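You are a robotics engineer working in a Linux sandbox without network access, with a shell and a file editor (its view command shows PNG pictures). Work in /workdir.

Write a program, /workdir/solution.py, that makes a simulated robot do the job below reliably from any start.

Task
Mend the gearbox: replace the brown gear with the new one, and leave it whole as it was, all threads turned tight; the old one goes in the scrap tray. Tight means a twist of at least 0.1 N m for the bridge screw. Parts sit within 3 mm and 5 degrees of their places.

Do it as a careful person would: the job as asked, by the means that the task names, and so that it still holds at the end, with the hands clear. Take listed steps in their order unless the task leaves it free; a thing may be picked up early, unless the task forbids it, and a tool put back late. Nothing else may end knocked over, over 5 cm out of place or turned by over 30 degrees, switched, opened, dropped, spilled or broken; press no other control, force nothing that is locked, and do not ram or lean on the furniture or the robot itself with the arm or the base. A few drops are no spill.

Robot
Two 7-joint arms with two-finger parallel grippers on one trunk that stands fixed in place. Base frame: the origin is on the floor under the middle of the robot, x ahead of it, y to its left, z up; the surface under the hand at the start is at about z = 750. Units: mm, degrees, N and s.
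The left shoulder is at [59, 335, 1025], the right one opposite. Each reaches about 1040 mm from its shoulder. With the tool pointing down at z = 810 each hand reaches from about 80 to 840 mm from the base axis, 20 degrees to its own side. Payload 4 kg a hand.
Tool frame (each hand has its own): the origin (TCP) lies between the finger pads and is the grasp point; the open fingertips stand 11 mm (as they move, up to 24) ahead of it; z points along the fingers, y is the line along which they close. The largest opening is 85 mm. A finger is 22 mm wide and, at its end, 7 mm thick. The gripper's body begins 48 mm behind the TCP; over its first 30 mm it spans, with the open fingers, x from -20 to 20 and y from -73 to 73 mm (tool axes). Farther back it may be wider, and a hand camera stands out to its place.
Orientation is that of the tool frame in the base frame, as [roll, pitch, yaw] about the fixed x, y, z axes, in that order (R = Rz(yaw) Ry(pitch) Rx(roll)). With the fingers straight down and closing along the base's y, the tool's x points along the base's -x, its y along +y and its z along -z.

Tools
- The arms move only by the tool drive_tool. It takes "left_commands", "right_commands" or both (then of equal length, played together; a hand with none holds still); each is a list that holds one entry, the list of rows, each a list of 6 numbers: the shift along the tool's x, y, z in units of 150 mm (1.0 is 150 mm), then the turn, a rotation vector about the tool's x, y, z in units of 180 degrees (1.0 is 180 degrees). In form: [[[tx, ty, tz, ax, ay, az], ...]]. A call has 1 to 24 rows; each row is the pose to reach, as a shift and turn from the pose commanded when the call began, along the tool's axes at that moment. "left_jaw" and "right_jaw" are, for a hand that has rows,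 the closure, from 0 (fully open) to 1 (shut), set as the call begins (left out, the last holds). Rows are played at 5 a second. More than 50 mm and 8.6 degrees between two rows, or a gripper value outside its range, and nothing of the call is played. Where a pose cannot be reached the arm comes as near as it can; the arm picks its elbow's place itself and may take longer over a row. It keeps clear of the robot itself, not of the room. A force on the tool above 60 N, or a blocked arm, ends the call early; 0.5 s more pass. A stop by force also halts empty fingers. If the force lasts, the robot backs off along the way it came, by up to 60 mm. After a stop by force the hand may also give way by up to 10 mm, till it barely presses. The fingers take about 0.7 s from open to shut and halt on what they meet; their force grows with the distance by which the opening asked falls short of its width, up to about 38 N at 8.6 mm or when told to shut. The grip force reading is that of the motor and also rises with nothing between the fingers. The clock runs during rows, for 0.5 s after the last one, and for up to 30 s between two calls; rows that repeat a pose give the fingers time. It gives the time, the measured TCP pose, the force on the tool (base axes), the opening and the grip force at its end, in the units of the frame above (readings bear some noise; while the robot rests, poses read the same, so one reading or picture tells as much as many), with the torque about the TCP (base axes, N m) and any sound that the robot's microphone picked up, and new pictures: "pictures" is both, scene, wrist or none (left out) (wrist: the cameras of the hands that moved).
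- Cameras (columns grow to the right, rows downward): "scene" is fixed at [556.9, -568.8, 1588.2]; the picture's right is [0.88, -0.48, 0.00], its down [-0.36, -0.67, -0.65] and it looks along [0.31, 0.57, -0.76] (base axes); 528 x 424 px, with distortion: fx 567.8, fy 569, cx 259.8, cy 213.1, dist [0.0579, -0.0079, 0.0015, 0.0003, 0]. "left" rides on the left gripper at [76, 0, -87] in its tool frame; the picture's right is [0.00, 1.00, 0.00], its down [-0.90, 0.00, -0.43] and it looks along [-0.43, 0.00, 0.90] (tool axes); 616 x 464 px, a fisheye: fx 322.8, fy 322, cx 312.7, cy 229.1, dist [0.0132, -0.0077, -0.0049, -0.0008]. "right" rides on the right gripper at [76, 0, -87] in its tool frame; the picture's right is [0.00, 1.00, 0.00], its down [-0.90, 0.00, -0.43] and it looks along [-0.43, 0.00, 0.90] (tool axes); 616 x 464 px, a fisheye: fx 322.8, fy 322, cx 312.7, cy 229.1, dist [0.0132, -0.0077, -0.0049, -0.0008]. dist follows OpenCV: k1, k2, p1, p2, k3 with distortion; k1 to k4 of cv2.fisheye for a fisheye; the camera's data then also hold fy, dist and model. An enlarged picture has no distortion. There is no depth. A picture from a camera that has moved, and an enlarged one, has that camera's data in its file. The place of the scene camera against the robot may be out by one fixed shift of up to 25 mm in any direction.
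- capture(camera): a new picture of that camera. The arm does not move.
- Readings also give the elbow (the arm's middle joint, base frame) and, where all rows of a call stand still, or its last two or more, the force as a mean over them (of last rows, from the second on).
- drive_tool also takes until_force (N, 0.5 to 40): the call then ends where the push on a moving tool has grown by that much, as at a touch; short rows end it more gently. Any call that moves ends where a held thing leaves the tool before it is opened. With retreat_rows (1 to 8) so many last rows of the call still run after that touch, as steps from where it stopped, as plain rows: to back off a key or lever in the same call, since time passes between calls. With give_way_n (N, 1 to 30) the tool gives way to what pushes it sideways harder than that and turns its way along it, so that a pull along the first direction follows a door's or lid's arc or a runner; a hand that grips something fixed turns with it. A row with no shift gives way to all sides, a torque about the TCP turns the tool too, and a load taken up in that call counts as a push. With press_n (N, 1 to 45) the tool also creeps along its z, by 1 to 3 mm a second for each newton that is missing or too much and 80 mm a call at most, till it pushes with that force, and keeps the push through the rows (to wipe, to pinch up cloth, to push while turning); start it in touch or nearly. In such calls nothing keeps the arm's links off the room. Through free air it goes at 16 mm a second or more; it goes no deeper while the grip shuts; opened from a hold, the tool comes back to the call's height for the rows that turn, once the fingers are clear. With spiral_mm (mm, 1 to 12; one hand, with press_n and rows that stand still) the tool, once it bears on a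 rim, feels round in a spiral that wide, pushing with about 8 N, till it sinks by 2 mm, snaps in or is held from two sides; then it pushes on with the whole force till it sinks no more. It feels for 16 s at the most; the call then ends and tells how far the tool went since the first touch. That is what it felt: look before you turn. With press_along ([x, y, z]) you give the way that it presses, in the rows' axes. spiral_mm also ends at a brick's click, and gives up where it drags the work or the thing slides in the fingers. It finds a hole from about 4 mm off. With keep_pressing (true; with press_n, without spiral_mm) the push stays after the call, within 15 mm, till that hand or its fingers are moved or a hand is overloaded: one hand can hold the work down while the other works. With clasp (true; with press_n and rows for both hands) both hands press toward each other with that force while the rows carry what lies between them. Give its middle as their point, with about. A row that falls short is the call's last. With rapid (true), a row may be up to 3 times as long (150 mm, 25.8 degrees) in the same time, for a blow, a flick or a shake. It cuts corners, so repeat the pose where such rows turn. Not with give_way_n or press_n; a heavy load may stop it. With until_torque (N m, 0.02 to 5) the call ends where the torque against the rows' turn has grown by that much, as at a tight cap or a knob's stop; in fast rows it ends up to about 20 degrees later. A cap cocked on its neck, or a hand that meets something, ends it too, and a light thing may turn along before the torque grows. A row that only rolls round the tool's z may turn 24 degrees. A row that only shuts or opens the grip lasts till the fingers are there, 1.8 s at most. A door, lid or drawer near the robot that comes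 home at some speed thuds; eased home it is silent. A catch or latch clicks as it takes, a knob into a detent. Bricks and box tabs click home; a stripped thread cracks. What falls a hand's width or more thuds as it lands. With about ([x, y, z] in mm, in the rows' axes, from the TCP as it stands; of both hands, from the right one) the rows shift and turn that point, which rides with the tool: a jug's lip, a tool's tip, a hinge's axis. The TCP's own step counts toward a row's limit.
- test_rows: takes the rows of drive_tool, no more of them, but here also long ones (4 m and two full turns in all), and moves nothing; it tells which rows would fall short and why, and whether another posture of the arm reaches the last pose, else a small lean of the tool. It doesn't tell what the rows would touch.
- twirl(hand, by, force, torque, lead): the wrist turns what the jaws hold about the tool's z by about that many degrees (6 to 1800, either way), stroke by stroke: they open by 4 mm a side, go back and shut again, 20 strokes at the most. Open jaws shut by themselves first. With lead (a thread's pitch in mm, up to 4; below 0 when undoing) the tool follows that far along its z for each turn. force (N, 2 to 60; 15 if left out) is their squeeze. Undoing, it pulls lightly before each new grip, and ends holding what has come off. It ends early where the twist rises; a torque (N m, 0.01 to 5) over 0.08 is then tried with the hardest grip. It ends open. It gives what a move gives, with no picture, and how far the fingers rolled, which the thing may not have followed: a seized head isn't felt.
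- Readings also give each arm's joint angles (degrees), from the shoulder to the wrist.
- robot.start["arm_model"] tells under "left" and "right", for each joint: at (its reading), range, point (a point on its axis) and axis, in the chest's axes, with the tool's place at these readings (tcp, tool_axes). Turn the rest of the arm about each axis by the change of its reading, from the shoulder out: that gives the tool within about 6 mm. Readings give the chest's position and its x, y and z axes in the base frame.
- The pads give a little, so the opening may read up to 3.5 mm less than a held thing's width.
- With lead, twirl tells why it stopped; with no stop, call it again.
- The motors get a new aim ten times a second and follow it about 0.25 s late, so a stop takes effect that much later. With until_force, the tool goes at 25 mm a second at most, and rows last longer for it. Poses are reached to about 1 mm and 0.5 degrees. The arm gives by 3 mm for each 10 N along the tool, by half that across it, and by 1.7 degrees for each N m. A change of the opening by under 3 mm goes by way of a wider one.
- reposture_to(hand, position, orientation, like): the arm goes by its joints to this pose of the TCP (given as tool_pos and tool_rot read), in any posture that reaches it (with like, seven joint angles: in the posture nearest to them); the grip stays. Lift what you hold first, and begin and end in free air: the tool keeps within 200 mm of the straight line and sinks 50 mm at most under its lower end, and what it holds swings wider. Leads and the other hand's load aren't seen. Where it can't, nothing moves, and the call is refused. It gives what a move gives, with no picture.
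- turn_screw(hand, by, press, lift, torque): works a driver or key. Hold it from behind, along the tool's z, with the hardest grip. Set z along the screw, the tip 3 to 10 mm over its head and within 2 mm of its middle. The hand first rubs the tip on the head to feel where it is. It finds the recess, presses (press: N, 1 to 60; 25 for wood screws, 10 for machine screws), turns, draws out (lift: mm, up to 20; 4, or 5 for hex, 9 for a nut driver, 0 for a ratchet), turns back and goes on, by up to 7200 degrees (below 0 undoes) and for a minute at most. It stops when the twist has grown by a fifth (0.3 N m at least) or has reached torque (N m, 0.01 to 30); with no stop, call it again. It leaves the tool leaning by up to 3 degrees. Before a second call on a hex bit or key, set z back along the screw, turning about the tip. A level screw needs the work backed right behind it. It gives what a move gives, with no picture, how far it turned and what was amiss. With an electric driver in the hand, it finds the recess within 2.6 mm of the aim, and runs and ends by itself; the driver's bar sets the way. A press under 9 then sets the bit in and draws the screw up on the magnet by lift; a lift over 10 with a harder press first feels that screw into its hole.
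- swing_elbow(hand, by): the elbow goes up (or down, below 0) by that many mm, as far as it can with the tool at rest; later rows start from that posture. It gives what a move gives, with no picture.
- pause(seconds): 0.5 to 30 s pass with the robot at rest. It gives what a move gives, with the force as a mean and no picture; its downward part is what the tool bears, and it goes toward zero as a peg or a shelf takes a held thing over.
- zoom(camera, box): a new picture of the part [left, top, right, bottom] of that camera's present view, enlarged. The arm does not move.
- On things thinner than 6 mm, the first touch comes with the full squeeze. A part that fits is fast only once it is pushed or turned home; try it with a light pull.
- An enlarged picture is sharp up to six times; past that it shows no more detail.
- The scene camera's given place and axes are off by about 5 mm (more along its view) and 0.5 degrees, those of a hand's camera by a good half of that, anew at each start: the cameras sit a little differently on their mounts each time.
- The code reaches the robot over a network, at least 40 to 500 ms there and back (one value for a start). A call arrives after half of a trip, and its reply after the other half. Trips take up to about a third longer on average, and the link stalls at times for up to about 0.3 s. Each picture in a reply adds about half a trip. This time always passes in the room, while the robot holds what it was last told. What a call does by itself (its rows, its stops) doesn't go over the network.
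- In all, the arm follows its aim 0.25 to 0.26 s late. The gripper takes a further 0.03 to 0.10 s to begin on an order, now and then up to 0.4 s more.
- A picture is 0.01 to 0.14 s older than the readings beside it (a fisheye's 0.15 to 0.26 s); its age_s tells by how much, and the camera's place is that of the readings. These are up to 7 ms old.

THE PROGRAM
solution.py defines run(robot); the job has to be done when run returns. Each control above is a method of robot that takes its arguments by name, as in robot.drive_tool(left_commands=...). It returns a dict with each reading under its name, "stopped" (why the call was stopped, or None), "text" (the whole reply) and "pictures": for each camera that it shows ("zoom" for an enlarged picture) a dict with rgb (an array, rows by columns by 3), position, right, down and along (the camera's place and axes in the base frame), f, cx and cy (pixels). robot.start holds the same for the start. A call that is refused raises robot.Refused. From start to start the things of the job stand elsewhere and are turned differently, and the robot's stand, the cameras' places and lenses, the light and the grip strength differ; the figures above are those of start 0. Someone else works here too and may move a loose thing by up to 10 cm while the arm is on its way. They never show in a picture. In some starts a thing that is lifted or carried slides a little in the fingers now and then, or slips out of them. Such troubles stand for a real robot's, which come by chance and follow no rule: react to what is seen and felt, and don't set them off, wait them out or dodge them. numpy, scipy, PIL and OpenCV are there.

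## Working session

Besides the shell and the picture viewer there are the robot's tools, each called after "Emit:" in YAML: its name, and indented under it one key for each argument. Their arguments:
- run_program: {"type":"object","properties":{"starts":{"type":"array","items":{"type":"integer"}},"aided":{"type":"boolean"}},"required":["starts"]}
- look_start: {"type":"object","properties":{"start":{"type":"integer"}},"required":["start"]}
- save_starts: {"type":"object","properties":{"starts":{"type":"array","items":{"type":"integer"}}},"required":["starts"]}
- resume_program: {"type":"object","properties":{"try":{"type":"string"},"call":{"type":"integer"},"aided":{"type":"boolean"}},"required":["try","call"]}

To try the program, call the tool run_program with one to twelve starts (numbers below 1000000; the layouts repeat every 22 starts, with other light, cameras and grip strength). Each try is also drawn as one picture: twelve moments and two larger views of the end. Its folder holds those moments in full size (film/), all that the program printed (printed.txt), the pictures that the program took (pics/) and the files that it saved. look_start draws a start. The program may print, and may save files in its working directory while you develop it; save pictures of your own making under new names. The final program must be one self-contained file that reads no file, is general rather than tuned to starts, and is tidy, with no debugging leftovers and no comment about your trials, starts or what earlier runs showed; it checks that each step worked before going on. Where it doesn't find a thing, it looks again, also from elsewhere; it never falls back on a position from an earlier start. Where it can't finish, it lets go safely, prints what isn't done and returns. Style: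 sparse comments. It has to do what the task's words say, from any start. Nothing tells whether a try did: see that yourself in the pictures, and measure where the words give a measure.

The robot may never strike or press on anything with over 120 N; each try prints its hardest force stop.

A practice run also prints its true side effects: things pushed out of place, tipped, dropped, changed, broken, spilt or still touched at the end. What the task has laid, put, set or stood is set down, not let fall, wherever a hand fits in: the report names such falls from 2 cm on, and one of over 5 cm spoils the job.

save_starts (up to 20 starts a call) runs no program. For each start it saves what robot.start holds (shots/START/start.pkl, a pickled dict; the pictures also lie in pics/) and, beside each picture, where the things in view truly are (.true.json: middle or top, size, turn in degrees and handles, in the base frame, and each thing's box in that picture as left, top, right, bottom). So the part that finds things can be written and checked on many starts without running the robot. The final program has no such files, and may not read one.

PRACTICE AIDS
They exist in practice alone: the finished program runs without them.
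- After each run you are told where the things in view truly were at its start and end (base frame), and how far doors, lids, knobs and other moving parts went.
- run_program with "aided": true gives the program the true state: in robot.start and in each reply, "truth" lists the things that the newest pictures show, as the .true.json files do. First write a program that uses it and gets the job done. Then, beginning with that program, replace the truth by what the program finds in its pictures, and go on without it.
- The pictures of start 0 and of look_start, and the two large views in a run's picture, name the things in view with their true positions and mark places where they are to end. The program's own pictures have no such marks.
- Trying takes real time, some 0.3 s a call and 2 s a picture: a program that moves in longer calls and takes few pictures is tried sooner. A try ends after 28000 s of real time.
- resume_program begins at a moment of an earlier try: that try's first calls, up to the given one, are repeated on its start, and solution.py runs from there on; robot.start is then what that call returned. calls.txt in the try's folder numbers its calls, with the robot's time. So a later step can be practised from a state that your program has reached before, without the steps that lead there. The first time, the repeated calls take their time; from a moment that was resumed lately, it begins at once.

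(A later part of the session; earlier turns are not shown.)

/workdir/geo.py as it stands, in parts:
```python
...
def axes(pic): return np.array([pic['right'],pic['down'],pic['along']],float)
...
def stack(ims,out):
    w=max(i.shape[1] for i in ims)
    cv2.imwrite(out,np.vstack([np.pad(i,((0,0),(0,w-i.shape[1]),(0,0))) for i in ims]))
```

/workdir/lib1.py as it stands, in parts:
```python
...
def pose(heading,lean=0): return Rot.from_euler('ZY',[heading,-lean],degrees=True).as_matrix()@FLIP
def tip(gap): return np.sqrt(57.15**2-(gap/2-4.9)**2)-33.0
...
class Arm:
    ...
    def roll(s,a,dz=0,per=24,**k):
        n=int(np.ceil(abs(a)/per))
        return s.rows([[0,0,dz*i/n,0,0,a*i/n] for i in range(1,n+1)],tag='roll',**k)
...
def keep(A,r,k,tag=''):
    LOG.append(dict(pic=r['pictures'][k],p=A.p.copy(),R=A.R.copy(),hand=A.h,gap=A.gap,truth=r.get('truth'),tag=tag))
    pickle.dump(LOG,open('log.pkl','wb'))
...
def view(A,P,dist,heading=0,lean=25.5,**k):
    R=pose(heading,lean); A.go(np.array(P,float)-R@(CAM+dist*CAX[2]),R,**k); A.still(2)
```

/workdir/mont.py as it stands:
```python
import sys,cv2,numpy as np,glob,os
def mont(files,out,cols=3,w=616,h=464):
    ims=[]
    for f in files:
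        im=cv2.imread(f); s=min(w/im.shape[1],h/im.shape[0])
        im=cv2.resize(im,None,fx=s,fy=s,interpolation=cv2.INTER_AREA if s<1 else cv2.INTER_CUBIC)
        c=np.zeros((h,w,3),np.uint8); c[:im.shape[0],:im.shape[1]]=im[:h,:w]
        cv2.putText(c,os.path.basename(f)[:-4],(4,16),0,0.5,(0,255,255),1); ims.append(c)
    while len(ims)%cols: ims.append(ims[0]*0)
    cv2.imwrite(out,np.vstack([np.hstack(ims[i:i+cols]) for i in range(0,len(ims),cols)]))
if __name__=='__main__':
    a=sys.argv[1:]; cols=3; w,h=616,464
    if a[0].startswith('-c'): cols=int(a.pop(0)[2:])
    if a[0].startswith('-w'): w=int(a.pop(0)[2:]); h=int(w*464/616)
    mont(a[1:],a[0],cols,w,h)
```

```bash
cd /workdir; D=$(ls -d runs/* | tail -1); python3 mont.py -c4 -w500 v/a.png $(ls $D/pics/*.png | grep -v scene); tail -1 $D/calls.txt; sed -e 's/  */ /g' $D/printed.txt | cut -c1-450 | grep -v ' still \|screw\|bridge' | head -32
```

```text
268 504.1 s zoom
 435.3 l go [601. -23.2 900.7] e [ 1. -1.2 0.7] [ 0. -0.2 0.1] F [ 0.2 -0.3 -0.1] T [-0.02 0.01 -0.01] gap 85.3 0.2 q [ 82.2 41.9 -20.3] 
 437.4 l go [640.3 -52.2 886.4] e [-0.72 -0.58 -0.71] [-0.1 0.1 0.1] F [-0.7 0.2 -1.5] T [ 0.03 -0.02 -0.01] gap 34.2 0.0 q [61.1 57.4 26.4] 
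 438.8 l go [641.2 -52.4 856.8] e [ 0.18 -0.78 -0.31] [-0.2 0.1 0.2] F [ 0.4 -0.7 0.5] T [ 0.01 -0.01 0. ] gap 34.2 0.1 q [63.1 53.6 27.2] 
 440.2 l jaw [641.4 -52.1 857.3] e [ 0.38 -0.48 0.19] [-0.2 0.1 0.2] F [1.1 1.8 0.4] T [-0.02 0.03 -0.03] gap 19.9 38.5 q [63. 53.7 27.1] 
 445.1 l go [641.7 -52.5 890. ] e [ 0.68 -0.88 0.89] [-0.2 0.1 0.2] F [ 0.3 -0.4 -0.5] T [ 0.04 -0.01 0. ] gap 19.9 37.7 q [60.5 57.8 25.9] 
 TRUE new gear [728.0, -194.0, 771.0] 78.0 14 [748.0, 794.0]
 TRUE blue output gear [646.0, -57.0, 864.0] 5.0 0 [854.0, 874.0]
 TRUE brown gear [645.0, -18.0, 827.0] 82.0 0 [812.0, 842.0]
 447.3 l go [658.3 124.7 888.6] e [ 0.68 -1.68 -0.51] [-0.3 0.1 0.1] F [-0.9 -0.4 0.8] T [0.02 0.01 0. ] gap 19.9 37.8 q [76.2 51.8 46. ] 
 448.5 l go [658.9 124.1 830.7] e [ 1.28 -2.28 -1.41] [-0.2 0.1 0.2] F [-0.4 -0.6 -0.3] T [-0.04 0.01 0. ] gap 19.9 37.6 q [79.3 44.3 48.2] 
 452.6 l go [657.2 124.7 804.2] e [-0.42 -1.68 15.14] [-0.2 0.1 0.2] F [-0.3 0. -0.5] T [-0.02 -0.03 0. ] gap 19.9 37.4 q [80.8 40.9 49.4] ["stopped in row 17 (left hand): the force on the tool changed by as much as was asked; the commanded pose now lies on the row's line, as far along as the tool got"]
 TRUE new gear [728.0, -194.0, 771.0] 78.0 14 [748.0, 794.0]
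 TRUE blue output gear [661.0, 120.0, 779.0] 5.0 0 [769.0, 789.0]
 TRUE brown gear [645.0, -18.0, 827.0] 82.0 0 [812.0, 842.0]
 454.2 l jaw [658.5 125.2 804.2] e [1.3 0.5 0. ] [0. 0. 0.] F [-0.5 0.2 0.4] T [ 0. 0.01 -0.01] gap 34.4 0.2 q [80.4 41.1 49.4] 
 455.8 l go [656.9 123.5 916. ] e [-0.3 -1.2 1.8] [ 0.1 -0.1 0. ] F [-0.6 0.4 0.1] T [ 0. 0.03 -0.01] gap 34.4 0.0 q [74.1 55.1 43.3] 
 TRUE new gear [728.0, -194.0, 771.0] 78.0 14 [748.0, 794.0]
 TRUE blue output gear [662.0, 117.0, 777.0] 6.0 21 [756.0, 797.0]
 TRUE brown gear [645.0, -18.0, 827.0] 82.0 0 [812.0, 842.0]
 457.7 l go [642.7 -14.3 895.9] e [ 1.6 -0.6 -0.8] [ 0.3 0.1 -0.2] F [ 0. -1.3 -0.6] T [-0.02 0.02 -0.01] gap 40.6 0.1 q [64.9 56.4 29.2] 
 459.5 l go [641.8 -13.4 846.3] e [ 0.7 0.3 -0.4] [ 0.1 0.1 -0.4] F [ 0.2 -0.5 -0.5] T [0.01 0. 0. ] gap 40.6 0.0 q [68.8 49.6 31. ] 
 460.7 l jaw [641.7 -13.6 846.7] e [0.6 0.1 0. ] [ 0.1 0.1 -0.4] F [ 0. -1.1 0.3] T [ 0.01 0.02 -0.01] gap 27.2 37.8 q [68.8 49.6 31. ] 
 TRUE new gear [728.0, -194.0, 771.0] 78.0 14 [748.0, 794.0]
 TRUE blue output gear [662.0, 117.0, 777.0] 6.0 21 [756.0, 797.0]
 TRUE brown gear [646.0, -18.0, 827.0] 83.0 0 [812.0, 842.0]
 466.3 l go [641.6 -13. 888.2] e [ 0.5 0.7 -0.5] [ 0.1 0.1 -0.4] F [ 0.1 0.3 -0.4] T [-0.02 0.03 -0.01] gap 27.2 37.7 q [66.1 54.9 29.4] 
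 TRUE new gear [728.0, -194.0, 771.0] 78.0 14 [748.0, 794.0]
 TRUE blue output gear [662.0, 117.0, 777.0] 6.0 21 [756.0, 797.0]
 TRUE brown gear [646.0, -17.0, 869.0] 83.0 0 [854.0, 884.0]
 468.9 l go [636.9 247.5 887.5] e [ 1.2 1.2 -1.2] [-0.1 -0.1 -0.3] F [-0.4 -0.1 -0.9] T [0.01 0.02 0. ] gap 27.2 37.9 q [85.8 48.9 60.1] 
 470.2 l go [638. 247.4 806. ] e [ 2.3 1.1 -0.7] [ 0.1 -0.1 -0.2] F [-0.7 -0.5 0.3] T [-0.03 0.02 0.01] gap 27.2 37.7 q [89.7 38. 64.1] 
 473.0 l go [636.8 246.5 796.6] e [1.1 0.2 9.9] [ 0.1 -0.1 -0.2] F [-0.5 -0.4 0.6] T [0. 0.01 0.02] gap 27.2 37.5 q [90.2 36.6 64.5] ["stopped in row 10 (left hand): the force on the tool changed by as much as was asked; the commanded pose now lies on the row's line, as far along as the tool got"]
```

View /workdir/v/a.png

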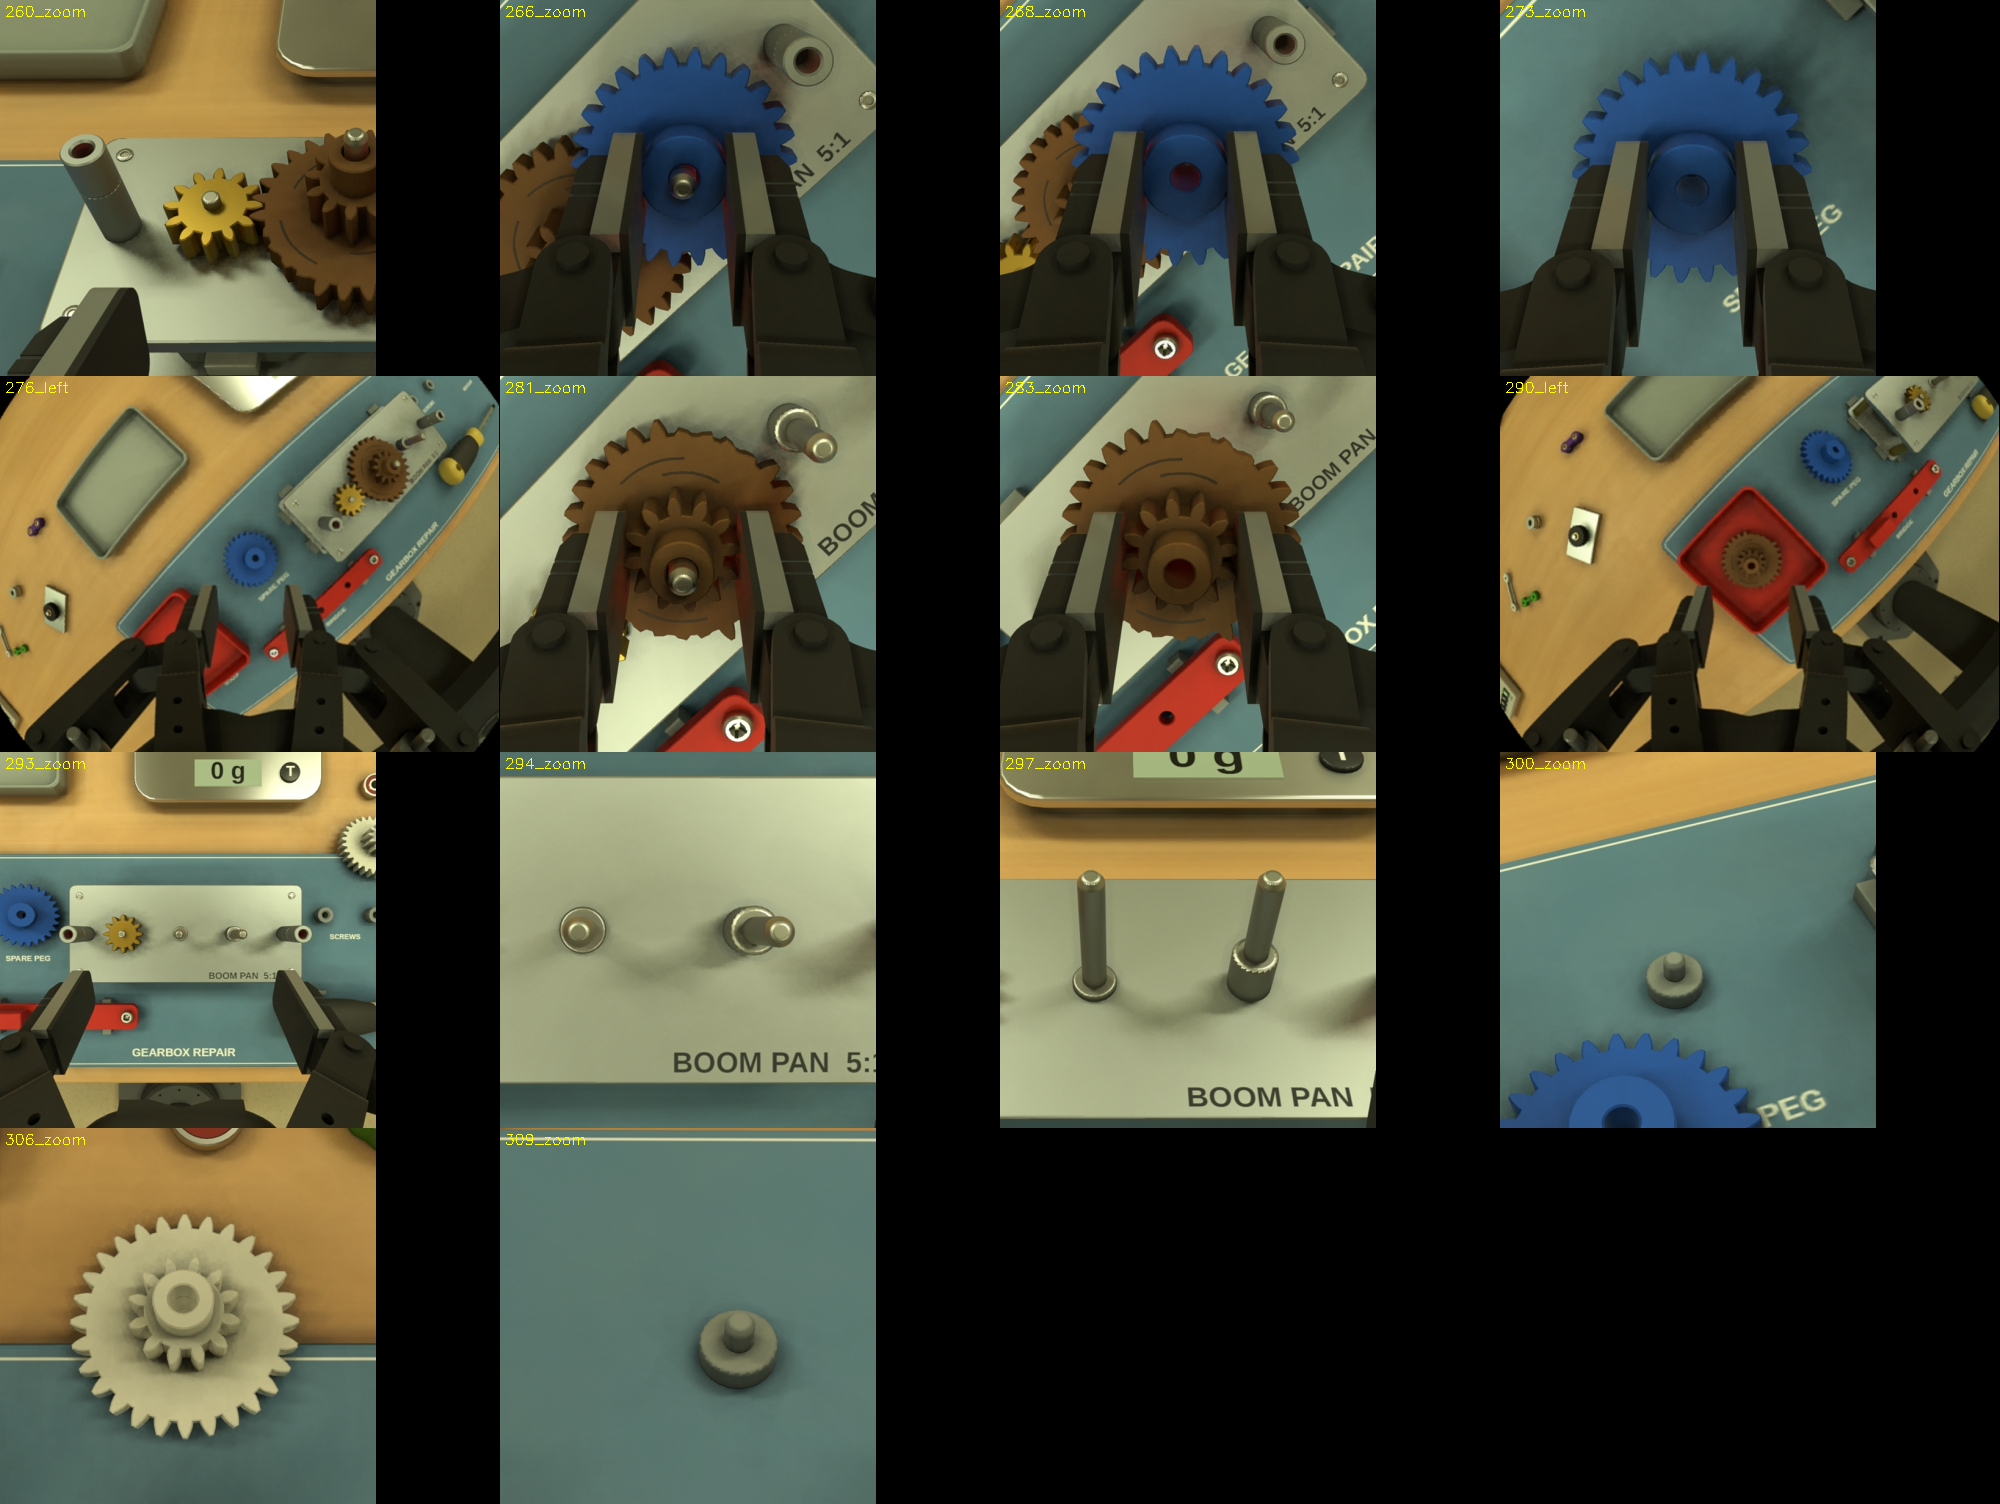

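```bash
cd /workdir; mkdir -p src; cat > src/a_geom.py <<'E'
import cv2
import numpy as np
from scipy.spatial.transform import Rotation

UP = np.array([0.0, 0.0, 1.0])


def turn(rotvec):
    return Rotation.from_rotvec(rotvec, degrees=True).as_matrix()


def rotvec(R):
    return Rotation.from_matrix(R).as_rotvec(degrees=True)


def unit(v):
    return np.asarray(v, float) / max(np.linalg.norm(v), 1e-9)


def wrap(angle, period=360.0):
    return (angle + period / 2) % period - period / 2


def bearing(v):
    return float(np.degrees(np.arctan2(v[1], v[0])))


def swing(axis):
    """The shortest turn, as a rotation vector, that takes UP to axis."""
    across = np.cross(UP, axis)
    return unit(across) * np.degrees(np.arctan2(np.linalg.norm(across), axis[2]))


class Pose:
    def __init__(self, p=(0, 0, 0), R=np.eye(3)):
        self.p, self.R = np.array(p, float), np.array(R, float)

    @staticmethod
    def level(p, yaw):
        return Pose(p, turn(UP * yaw))

    def __matmul__(self, other):
        return Pose(self.at(other.p), self.R @ other.R)

    def at(self, points):
        return np.asarray(points, float) @ self.R.T + self.p

    def inv(self):
        return Pose(-self.R.T @ self.p, self.R.T)

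    def moved(self, shift, by=(0, 0, 0)):
        """Shifted, and turned about its own origin, both in base axes."""
        return Pose(self.p + shift, turn(by) @ self.R)

    @property
    def tilt(self):
        return float(np.linalg.norm(swing(self.R[:, 2])))

    @property
    def yaw(self):
        return bearing(turn(-swing(self.R[:, 2])) @ self.R[:, 0])
E
cat > src/c_vision.py <<'E'
class View:
    """A picture with its camera; mount is the camera's error (shift, turn) in its own axes."""

    def __init__(self, picture, mount, tool=None, gap=85.0):
        self.data, self.mount, self.tool, self.gap = picture, mount, tool, gap
        self.rgb = np.asarray(picture["rgb"], np.float32)
        self.told = Pose(picture["position"], np.array([picture["right"], picture["down"], picture["along"]]).T)
        self.cache = {}

    def camera(self, mount=None):
        mount = self.mount if mount is None else mount
        return self.told @ Pose(mount[:3], turn(mount[3:]))

    def project(self, points, mount=None):
        d = self.data
        c = self.camera(mount).inv().at(points)
        if d.get("model") == "fisheye":
            r = np.hypot(c[..., 0], c[..., 1]) + 1e-9
            t = np.minimum(np.arctan2(r, c[..., 2]), 1.5)
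            scale = t * np.polyval(np.r_[np.array(d["dist"])[::-1], 1], t * t) / r
        else:
            scale = 1 / np.maximum(c[..., 2], 1e-3)
            if d.get("model") == "radial":
                r2 = np.minimum((c[..., 0] ** 2 + c[..., 1] ** 2) * scale ** 2, 1.5)
                scale = scale * (1 + d["dist"][0] * r2 + d["dist"][1] * r2 ** 2)
        return c[..., :2] * scale[..., None] * [d["f"], d.get("fy", d["f"])] + [d["cx"], d["cy"]]

    def layer(self, name):
        if name not in self.cache:
            soft = cv2.GaussianBlur(self.rgb, (0, 0), 1.0)
            r, g, b = np.moveaxis(soft + 8, 2, 0)
            self.cache[name] = {
                "colour": lambda: np.log(soft + 25),
                "red": lambda: np.clip((r - g) / (r + g), 0.15, 0.55)[..., None] * 2,
            }[name]()
        return self.cache[name]

    def sample(self, image, pixels):
        u = pixels.astype(np.float32)
        out = cv2.remap(image, u[..., 0], u[..., 1], cv2.INTER_LINEAR, borderMode=cv2.BORDER_REPLICATE)
        return out.reshape(u.shape[:2] + (-1,))

    def shows(self, points):
        """Which points lie within the picture and clear of the hand's own fingers."""
        u = self.project(points)
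        h, w = self.rgb.shape[:2]
        ok = (u[..., 0] > 4) & (u[..., 0] < w - 5) & (u[..., 1] > 4) & (u[..., 1] < h - 5)
        if self.tool is not None:
            back = self.tool.inv()
            eye, p = back.at(self.camera().p), back.at(points)
            for low, high in hand_boxes(self.gap):
                a, b = (low - eye) / (p - eye + 1e-9), (high - eye) / (p - eye + 1e-9)
                enter, leave = np.minimum(a, b).max(-1), np.maximum(a, b).min(-1)
                ok &= ~((enter < leave) & (enter < 1) & (leave > 0))
        return ok

    def plan(self, plane, half, step):
        """The picture laid on a plane's x-y square: points, colours and what is really seen."""
        axis = np.arange(-half, half + step / 2, step)
        points = plane.at(np.stack(np.meshgrid(axis, axis, [0.0], indexing="ij"), -1)[:, :, 0])
        return points, self.sample(self.rgb, self.project(points)), self.shows(points)


def tip_reach(gap):
    """How far the fingertips stand ahead of the TCP."""
    return float(np.sqrt(57.15 ** 2 - (gap / 2 - 4.9) ** 2) - 33.0)


def hand_boxes(gap):
    g, end = gap / 2, tip_reach(gap)
    boxes = [((-40, -75, -140), (30, 75, -52))]
    for s in (1, -1):
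        for x, y0, y1, z0, z1 in ((12, -0.7, 8.5, -39, 0.7), (9, 5, 15, -39, -3), (15, 1, 27, -70, -30)):
            ys = sorted((s * (g + y0), s * (g + y1)))
            boxes.append(((-x, ys[0], end + z0), (x, ys[1], end + z1)))
    return [(np.array(a, float), np.array(b, float)) for a, b in boxes]


class Rim:
    """Points on a closed level edge of a part, with their outward normals.

    With a depth, the edge counts as an outline: where the wall below it faces the camera, the wall's foot is taken.
    """

    def __init__(self, corners, z, step, depth=0.0, layer="colour", weight=1.0, keep=None):
        a = np.asarray(corners, float)
        side = np.roll(a, -1, 0) - a
        length = np.linalg.norm(side, axis=1)
        ends = np.cumsum(length)
        count = int(round(ends[-1] / step))
        s = (np.arange(count) + 0.5) * ends[-1] / count
        i = np.searchsorted(ends, s)
        along = side[i] / length[i, None]
        self.points = np.c_[a[i] + along * (s - ends[i] + length[i])[:, None], np.full(count, float(z))]
        self.normals = np.c_[along[:, 1], -along[:, 0], np.zeros(count)]
        if keep is not None:
            chosen = keep(self.points)
            self.points, self.normals = self.points[chosen], self.normals[chosen]
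        self.depth, self.layer, self.weight = depth, layer, weight

    def seen_from(self, eye):
        facing = ((eye - self.points) * self.normals).sum(1) > 0
        return self.points - np.outer(facing * self.depth, UP)


def circle(radius, x=0.0, y=0.0):
    t = np.linspace(0, 2 * np.pi, 72, endpoint=False)
    return np.c_[x + radius * np.cos(t), y + radius * np.sin(t)]


def rounded(wide, long, radius):
    t = np.radians(np.linspace(0, 90, 9))
    return np.vstack([np.c_[sx * (wide / 2 - radius) + radius * np.cos(t + k * np.pi / 2),
                            sy * (long / 2 - radius) + radius * np.sin(t + k * np.pi / 2)]
                      for k, (sx, sy) in enumerate(((1, 1), (-1, 1), (-1, -1), (1, -1)))])


def cog(teeth, flank, phase=0.0):
    """A gear's outline from (radius, half width) pairs, root to tip."""
    r, w = np.array(flank, float).T
    t = np.arcsin(w / r)
    t = (np.r_[-t, t[::-1]] + np.radians(phase) + 2 * np.pi / teeth * np.arange(teeth)[:, None]).ravel()
    r = np.tile(np.r_[r, r[::-1]], teeth)
    return np.c_[r * np.cos(t), r * np.sin(t)]


def hidden(points, eye, cylinders):
    """Which points lie behind upright cylinders (x, y, radius, bottom, top), all in a part's frame."""
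    out = np.zeros(len(points), bool)
    ray = eye - points
    for x, y, radius, bottom, top in cylinders:
        lo, hi = (np.clip((z - points[:, 2]) / ray[:, 2], 0, 1) for z in (bottom, top))
        off = points[:, :2] - [x, y]
        t = np.clip(-(off * ray[:, :2]).sum(1) / ((ray[:, :2] ** 2).sum(1) + 1e-9), lo, hi)
        out |= (np.linalg.norm(off + t[:, None] * ray[:, :2], axis=1) < radius) & (points[:, 2] < top - 0.5)
    return out


def find_edges(view, shape, pose, reach, mount=None):
    """For each visible rim point: the point, the normal in the picture, the nearest strong edge's pixel, a weight."""
    eye = pose.inv().at(view.camera(mount).p)
    found = []
    for rim in shape.rims:
        local = rim.seen_from(eye)
        ok = view.shows(pose.at(local)) & ~hidden(local, eye, shape.cylinders)
        if not ok.any():
            continue
        local, normals = local[ok], rim.normals[ok]
        u = view.project(pose.at(local), mount)
        tangent = view.project(pose.at(local + 0.1 * np.cross(UP, normals)), mount) - u
        n = np.c_[tangent[:, 1], -tangent[:, 0]] / (np.linalg.norm(tangent, axis=1)[:, None] + 1e-9)
        n *= np.sign(((view.project(pose.at(local + 0.1 * normals), mount) - u) * n).sum(1))[:, None]
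        per_mm = view.data["f"] / np.linalg.norm(local - eye, axis=1).mean()
        span = max(reach * per_mm, 2.0)
        s = np.arange(-np.ceil(span) - 1.5, np.ceil(span) + 2, 0.5)
        profile = view.sample(view.layer(rim.layer), u[:, None] + s[None, :, None] * n[:, None])
        step, s = profile[:, :-2] - profile[:, 2:], s[1:-1]
        edge = np.maximum(step[..., 0], 0) if rim.layer == "red" else np.linalg.norm(step, axis=2)
        peak = (edge[:, 1:-1] >= edge[:, :-2]) & (edge[:, 1:-1] > edge[:, 2:])
        merit = peak * np.sqrt(edge[:, 1:-1]) * np.exp(-(s[1:-1] / span) ** 2)
        k, i = merit.argmax(1) + 1, np.arange(len(u))
        a, b, c = edge[i, k - 1], edge[i, k], edge[i, k + 1]
        offset = s[k] + 0.25 * np.clip((a - c) / np.minimum(a - 2 * b + c, -1e-9), -1, 1)
        weight = rim.weight * (merit.max(1) > 0) * b ** 2 / (b ** 2 + 0.03 ** 2)
        found.append((local, n / per_mm, u + offset[:, None] * n, weight, np.full(len(u), rim.weight)))
    if not found:
        return np.zeros((0, 3)), np.zeros((0, 2)), np.zeros((0, 2)), np.zeros(0), np.zeros(0)
    return tuple(np.concatenate(part) for part in zip(*found))


def fit(views, shape, pose, slack, reaches=(2.5, 1.8, 1.2, 0.8, 0.6, 0.5, 0.4), mount_slack=None):
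    """Draw a part's rims onto the edges in the pictures; gives its pose, the share of rim found, and the mount.

    slack is how far (mm, degrees; base axes) each of the pose's six numbers is likely to be out.
    """
    sigma = np.r_[slack, np.zeros(6) if mount_slack is None else mount_slack].astype(float)
    free = np.flatnonzero(sigma)
    x = np.zeros(12)

    def state(x):
        return pose.moved(x[:3], x[3:6]), x[6:] + views[0].mount if mount_slack is not None else None

    def misfit(x):
        here, mount = state(x)
        return np.concatenate([((v.project(here.at(e[0]), mount) - e[2]) * e[1]).sum(1) for v, e in zip(views, edges)])

    for reach in reaches:
        edges = [find_edges(v, shape, state(x)[0], reach, state(x)[1]) for v in views]
        weight, full = (np.concatenate([e[i] for e in edges]) for i in (3, 4))
        if len(weight) < 12:
            return pose, 0.0, None
        r = misfit(x)
        J = np.stack([(misfit(x + 0.02 * np.eye(12)[i]) - r) / 0.02 for i in free], 1)
        dx = np.zeros(len(free))
        for _ in range(6):
            w = weight / (1 + ((r + J @ dx) / (0.4 * reach)) ** 2) / max(reach, 0.5) ** 2
            dx = np.linalg.solve(J.T @ (J * w[:, None]) + np.diag(sigma[free] ** -2),
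                                 -J.T @ (w * r) - x[free] / sigma[free] ** 2)
        x[free] += dx
    share = float((weight * np.exp(-(misfit(x) / 0.3) ** 2)).sum() / full.sum())
    return state(x)[0], share, state(x)[1]
E
cat > dev.py <<'E'
import pickle,glob,os
for f in ['a_geom','c_vision']: exec(open(f'/workdir/src/{f}.py').read())
np.set_printoptions(precision=2,suppress=True,linewidth=200)
class Shape:
    def __init__(s,rims,cylinders=()): s.rims,s.cylinders=rims,cylinders
def load(run,mounts=None):
    L=pickle.load(open(glob.glob(f'/workdir/runs/{run:03d}_*/log.pkl')[0],'rb'))
    mounts=mounts or {'left':np.zeros(6),'right':np.zeros(6)}
    V=[]
    for l in L:
        v=View(l['pic'],mounts[l['hand']],Pose(l['p'],l['R']),l['gap']); v.tag=l.get('tag'); v.truth=l.get('truth'); V.append(v)
    return V
def draw(v,shape,pose,k=2,edges=True):
    im=cv2.resize(v.rgb[:,:,::-1].astype(np.uint8),None,fx=k,fy=k,interpolation=cv2.INTER_CUBIC)
    e=find_edges(v,shape,pose,0.5)
    for u,w in zip(v.project(pose.at(e[0])),e[3]): cv2.circle(im,tuple(np.round(((u+.5)*k-.5)*8).astype(int)),8,(0,255,0) if w>0.3 else (255,0,255),-1,cv2.LINE_AA,3)
    return im
def grid(ims,out,cols=3):
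    h=max(i.shape[0] for i in ims); w=max(i.shape[1] for i in ims)
    ims=[np.pad(i,((0,h-i.shape[0]),(0,w-i.shape[1]),(0,0))) for i in ims]
    while len(ims)%cols: ims.append(ims[0]*0)
    cv2.imwrite('/workdir/v/'+out+'.png',np.vstack([np.hstack(ims[i:i+cols]) for i in range(0,len(ims),cols)]))
def show(p): return f"{p.p} yaw {p.yaw:.2f} tilt {p.tilt:.2f} {swing(p.R[:,2])[:2]}"
E
cat > t1.py <<'E'
from dev import *
import time
V7=load(7); V8=load(8)
for rad in [5,6,7]:
  BR=Shape([Rim(rounded(22,162,rad),0,2,depth=6,layer='red')],[(0,72,6.5,0,10),(0,-72,6.5,0,10)]+[(0,y,8.5,0,12) for y in (21,30,39)])
  for views in ([V7[1],V7[3],V7[5]],[V8[2],V8[3],V8[4]]):
    t=time.time()
    p,sh,m=fit(views,BR,Pose.level([646,-22,849],0),[10,10,10,0,0,5],(6,5,4,3,2,1.5,1,.7,.5,.4,.4),[3,3,3,.3,.3,.3])
    print(rad,show(p),sh,m,time.time()-t)
    p,sh,m=fit(views,BR,Pose.level([646,-22,849],0),[10,10,0,0,0,5],(6,5,4,3,2,1.5,1,.7,.5,.4,.4),[3,3,3,.3,.3,.3])
    print(rad,show(p),sh,m,time.time()-t)
E
python3 t1.py
```

```text
5 [645.14 -21.92 845.39] yaw -0.15 tilt 0.00 [0. 0.] 0.5094361324684596 [ 1.76  0.68 -1.94  0.08 -0.04 -0.  ] 0.08257460594177246
5 [645.19 -21.9  849.  ] yaw -0.15 tilt 0.00 [0. 0.] 0.5074763200484619 [ 1.6   0.1  -5.32 -0.09  0.01 -0.  ] 0.12900590896606445
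5 [646.23 -20.54 844.18] yaw -0.12 tilt 0.00 [0. 0.] 0.4571927012892807 [ 0.74  1.19 -0.45 -0.13  0.14  0.1 ] 0.06108856201171875
5 [646.13 -20.55 849.  ] yaw -0.12 tilt 0.00 [0. 0.] 0.4481426803497014 [ 0.92  1.25 -5.05 -0.14  0.09  0.08] 0.10621333122253418
6 [645.19 -21.89 846.5 ] yaw -0.17 tilt 0.00 [0. 0.] 0.5389361061087137 [ 1.77  0.67 -2.35  0.09 -0.04 -0.  ] 0.04729914665222168
6 [645.2  -21.89 849.  ] yaw -0.17 tilt 0.00 [0. 0.] 0.5426130575267336 [ 1.58  0.18 -4.73 -0.06  0.01  0.  ] 0.09474873542785645
6 [646.21 -20.36 844.61] yaw -0.08 tilt 0.00 [0. 0.] 0.5007908921700747 [ 0.69  1.29 -0.41 -0.15  0.15  0.11] 0.04600334167480469
6 [646.09 -20.52 849.  ] yaw -0.08 tilt 0.00 [0. 0.] 0.49052507288554625 [ 0.82  1.47 -4.36 -0.12  0.13  0.09] 0.09038138389587402
7 [645.19 -21.84 846.54] yaw -0.20 tilt 0.00 [0. 0.] 0.5113487294980075 [ 1.79  0.47 -1.53  0.05 -0.05  0.  ] 0.048940420150756836
7 [645.2  -21.87 849.  ] yaw -0.19 tilt 0.00 [0. 0.] 0.5182883068096831 [ 1.65  0.37 -3.82 -0.01 -0.02  0.  ] 0.09838461875915527
7 [646.18 -20.41 845.23] yaw -0.09 tilt 0.00 [0. 0.] 0.5018875972101877 [ 0.7   1.51 -0.36 -0.07  0.14  0.09] 0.04535174369812012
7 [646.14 -20.47 849.  ] yaw -0.10 tilt 0.00 [0. 0.] 0.5097900162788486 [ 0.67  1.56 -3.92 -0.07  0.16  0.11] 0.08959174156188965
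```

```bash
cd /workdir; cat > t1.py <<'E'
from dev import *
import time
V7=load(7); V8=load(8)
best=[]
for ln in [160,160.5,161,161.5,162]:
 for wd in [21,21.4,21.7,22]:
  BR=Shape([Rim(rounded(wd,ln,6),0,2,depth=5.5,layer='red')],[(0,72,6.5,0,10),(0,-72,6.5,0,10)]+[(0,y,8.5,0,12) for y in (21,30,39)])
  out=[]
  for views in ([V7[1],V7[3],V7[5]],[V8[2],V8[3],V8[4]]):
    p,sh,m=fit(views,BR,Pose.level([646,-22,849],0),[10,10,10,0,0,5],(6,5,4,3,2,1.5,1,.7,.5,.4,.4),[3,3,3,.3,.3,.3])
    out+=[p.p,round(sh,2),m[:3]]
  print(ln,wd,*out)
BR=Shape([Rim(rounded(22,162,6),0,2,depth=6,layer='red')],[(0,72,6.5,0,10),(0,-72,6.5,0,10)]+[(0,y,8.5,0,12) for y in (21,30,39)])
views=[V8[2],V8[3],V8[4]]
p,sh,m=fit(views,BR,Pose.level([646,-22,849],0),[10,10,10,0,0,5],(6,5,4,3,2,1.5,1,.7,.5,.4,.4),[3,3,3,.3,.3,.3])
views[0].mount[:]=m
grid([draw(views[0],BR,p,3)[700:1100],draw(views[2],BR,p,3)[:,700:1150].transpose(1,0,2)],'a',1)
E
python3 t1.py
```

```text
160 21 [645.17 -23.69 850.71] 0.51 [1.52 0.23 1.38] [648.33 -20.9  851.95] 0.48 [-1.72 -0.67  0.16]
160 21.4 [645.14 -21.93 848.48] 0.55 [ 1.58  0.51 -1.13] [646.2  -20.68 847.03] 0.52 [ 0.44  1.32 -0.24]
160 21.7 [645.17 -21.91 848.14] 0.55 [ 1.68  0.6  -1.27] [646.17 -20.48 846.61] 0.51 [ 0.55  1.69 -0.27]
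160 22 [645.13 -21.97 848.36] 0.53 [ 1.71  0.64 -1.43] [646.02 -20.41 846.32] 0.51 [ 0.65  1.83 -0.3 ]
160.5 21 [645.17 -23.91 850.69] 0.51 [1.54 0.26 1.33] [648.55 -20.91 851.96] 0.48 [-1.9  -0.91  0.16]
160.5 21.4 [645.12 -21.93 848.46] 0.54 [ 1.55  0.58 -1.67] [646.22 -20.66 846.59] 0.51 [ 0.38  1.28 -0.29]
160.5 21.7 [645.16 -21.89 847.79] 0.55 [ 1.71  0.61 -1.52] [646.21 -20.54 846.15] 0.5 [ 0.48  1.5  -0.33]
160.5 22 [645.14 -21.91 847.69] 0.52 [ 1.71  0.65 -1.58] [646.03 -20.36 845.81] 0.52 [ 0.71  1.81 -0.33]
161 21 [645.12 -19.62 849.63] 0.5 [1.39 0.08 2.31] [648.95 -20.81 852.06] 0.48 [-2.34 -1.16  0.16]
161 21.4 [645.12 -21.96 848.54] 0.53 [ 1.58  0.63 -2.2 ] [647.03 -20.66 847.69] 0.48 [-0.31  0.67 -0.2 ]
161 21.7 [645.15 -21.89 847.52] 0.55 [ 1.72  0.62 -1.81] [646.29 -20.61 845.8 ] 0.51 [ 0.39  1.23 -0.35]
161 22 [645.19 -21.88 846.92] 0.5 [ 1.73  0.47 -1.52] [646.17 -20.4  845.59] 0.52 [ 0.57  1.5  -0.34]
161.5 21 [645.17 -24.42 850.66] 0.51 [1.57 0.27 1.36] [649.14 -20.85 851.98] 0.47 [-2.5  -1.39  0.15]
161.5 21.4 [645.12 -21.99 848.52] 0.52 [ 1.53  0.64 -2.67] [648.14 -20.74 849.9 ] 0.5 [-1.5  -0.42  0.  ]
161.5 21.7 [645.14 -21.9  847.48] 0.56 [ 1.76  0.67 -2.37] [646.29 -20.6  845.33] 0.51 [ 0.37  1.14 -0.39]
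161.5 22 [645.18 -21.87 846.59] 0.51 [ 1.75  0.54 -1.82] [646.13 -20.35 845.  ] 0.51 [ 0.76  1.52 -0.37]
162 21 [645.1  -19.15 849.26] 0.5 [1.36 0.06 2.55] [648.8  -20.92 850.88] 0.48 [-2.08 -1.13  0.06]
162 21.4 [645.14 -23.2  848.58] 0.51 [ 1.59  0.47 -0.61] [648.44 -20.67 849.91] 0.49 [-1.79 -0.66 -0.  ]
162 21.7 [645.14 -21.88 847.25] 0.56 [ 1.72  0.67 -2.74] [646.25 -20.58 844.82] 0.5 [ 0.39  1.11 -0.44]
162 22 [645.19 -21.89 846.5 ] 0.54 [ 1.77  0.67 -2.35] [646.21 -20.36 844.61] 0.5 [ 0.69  1.29 -0.41]
```

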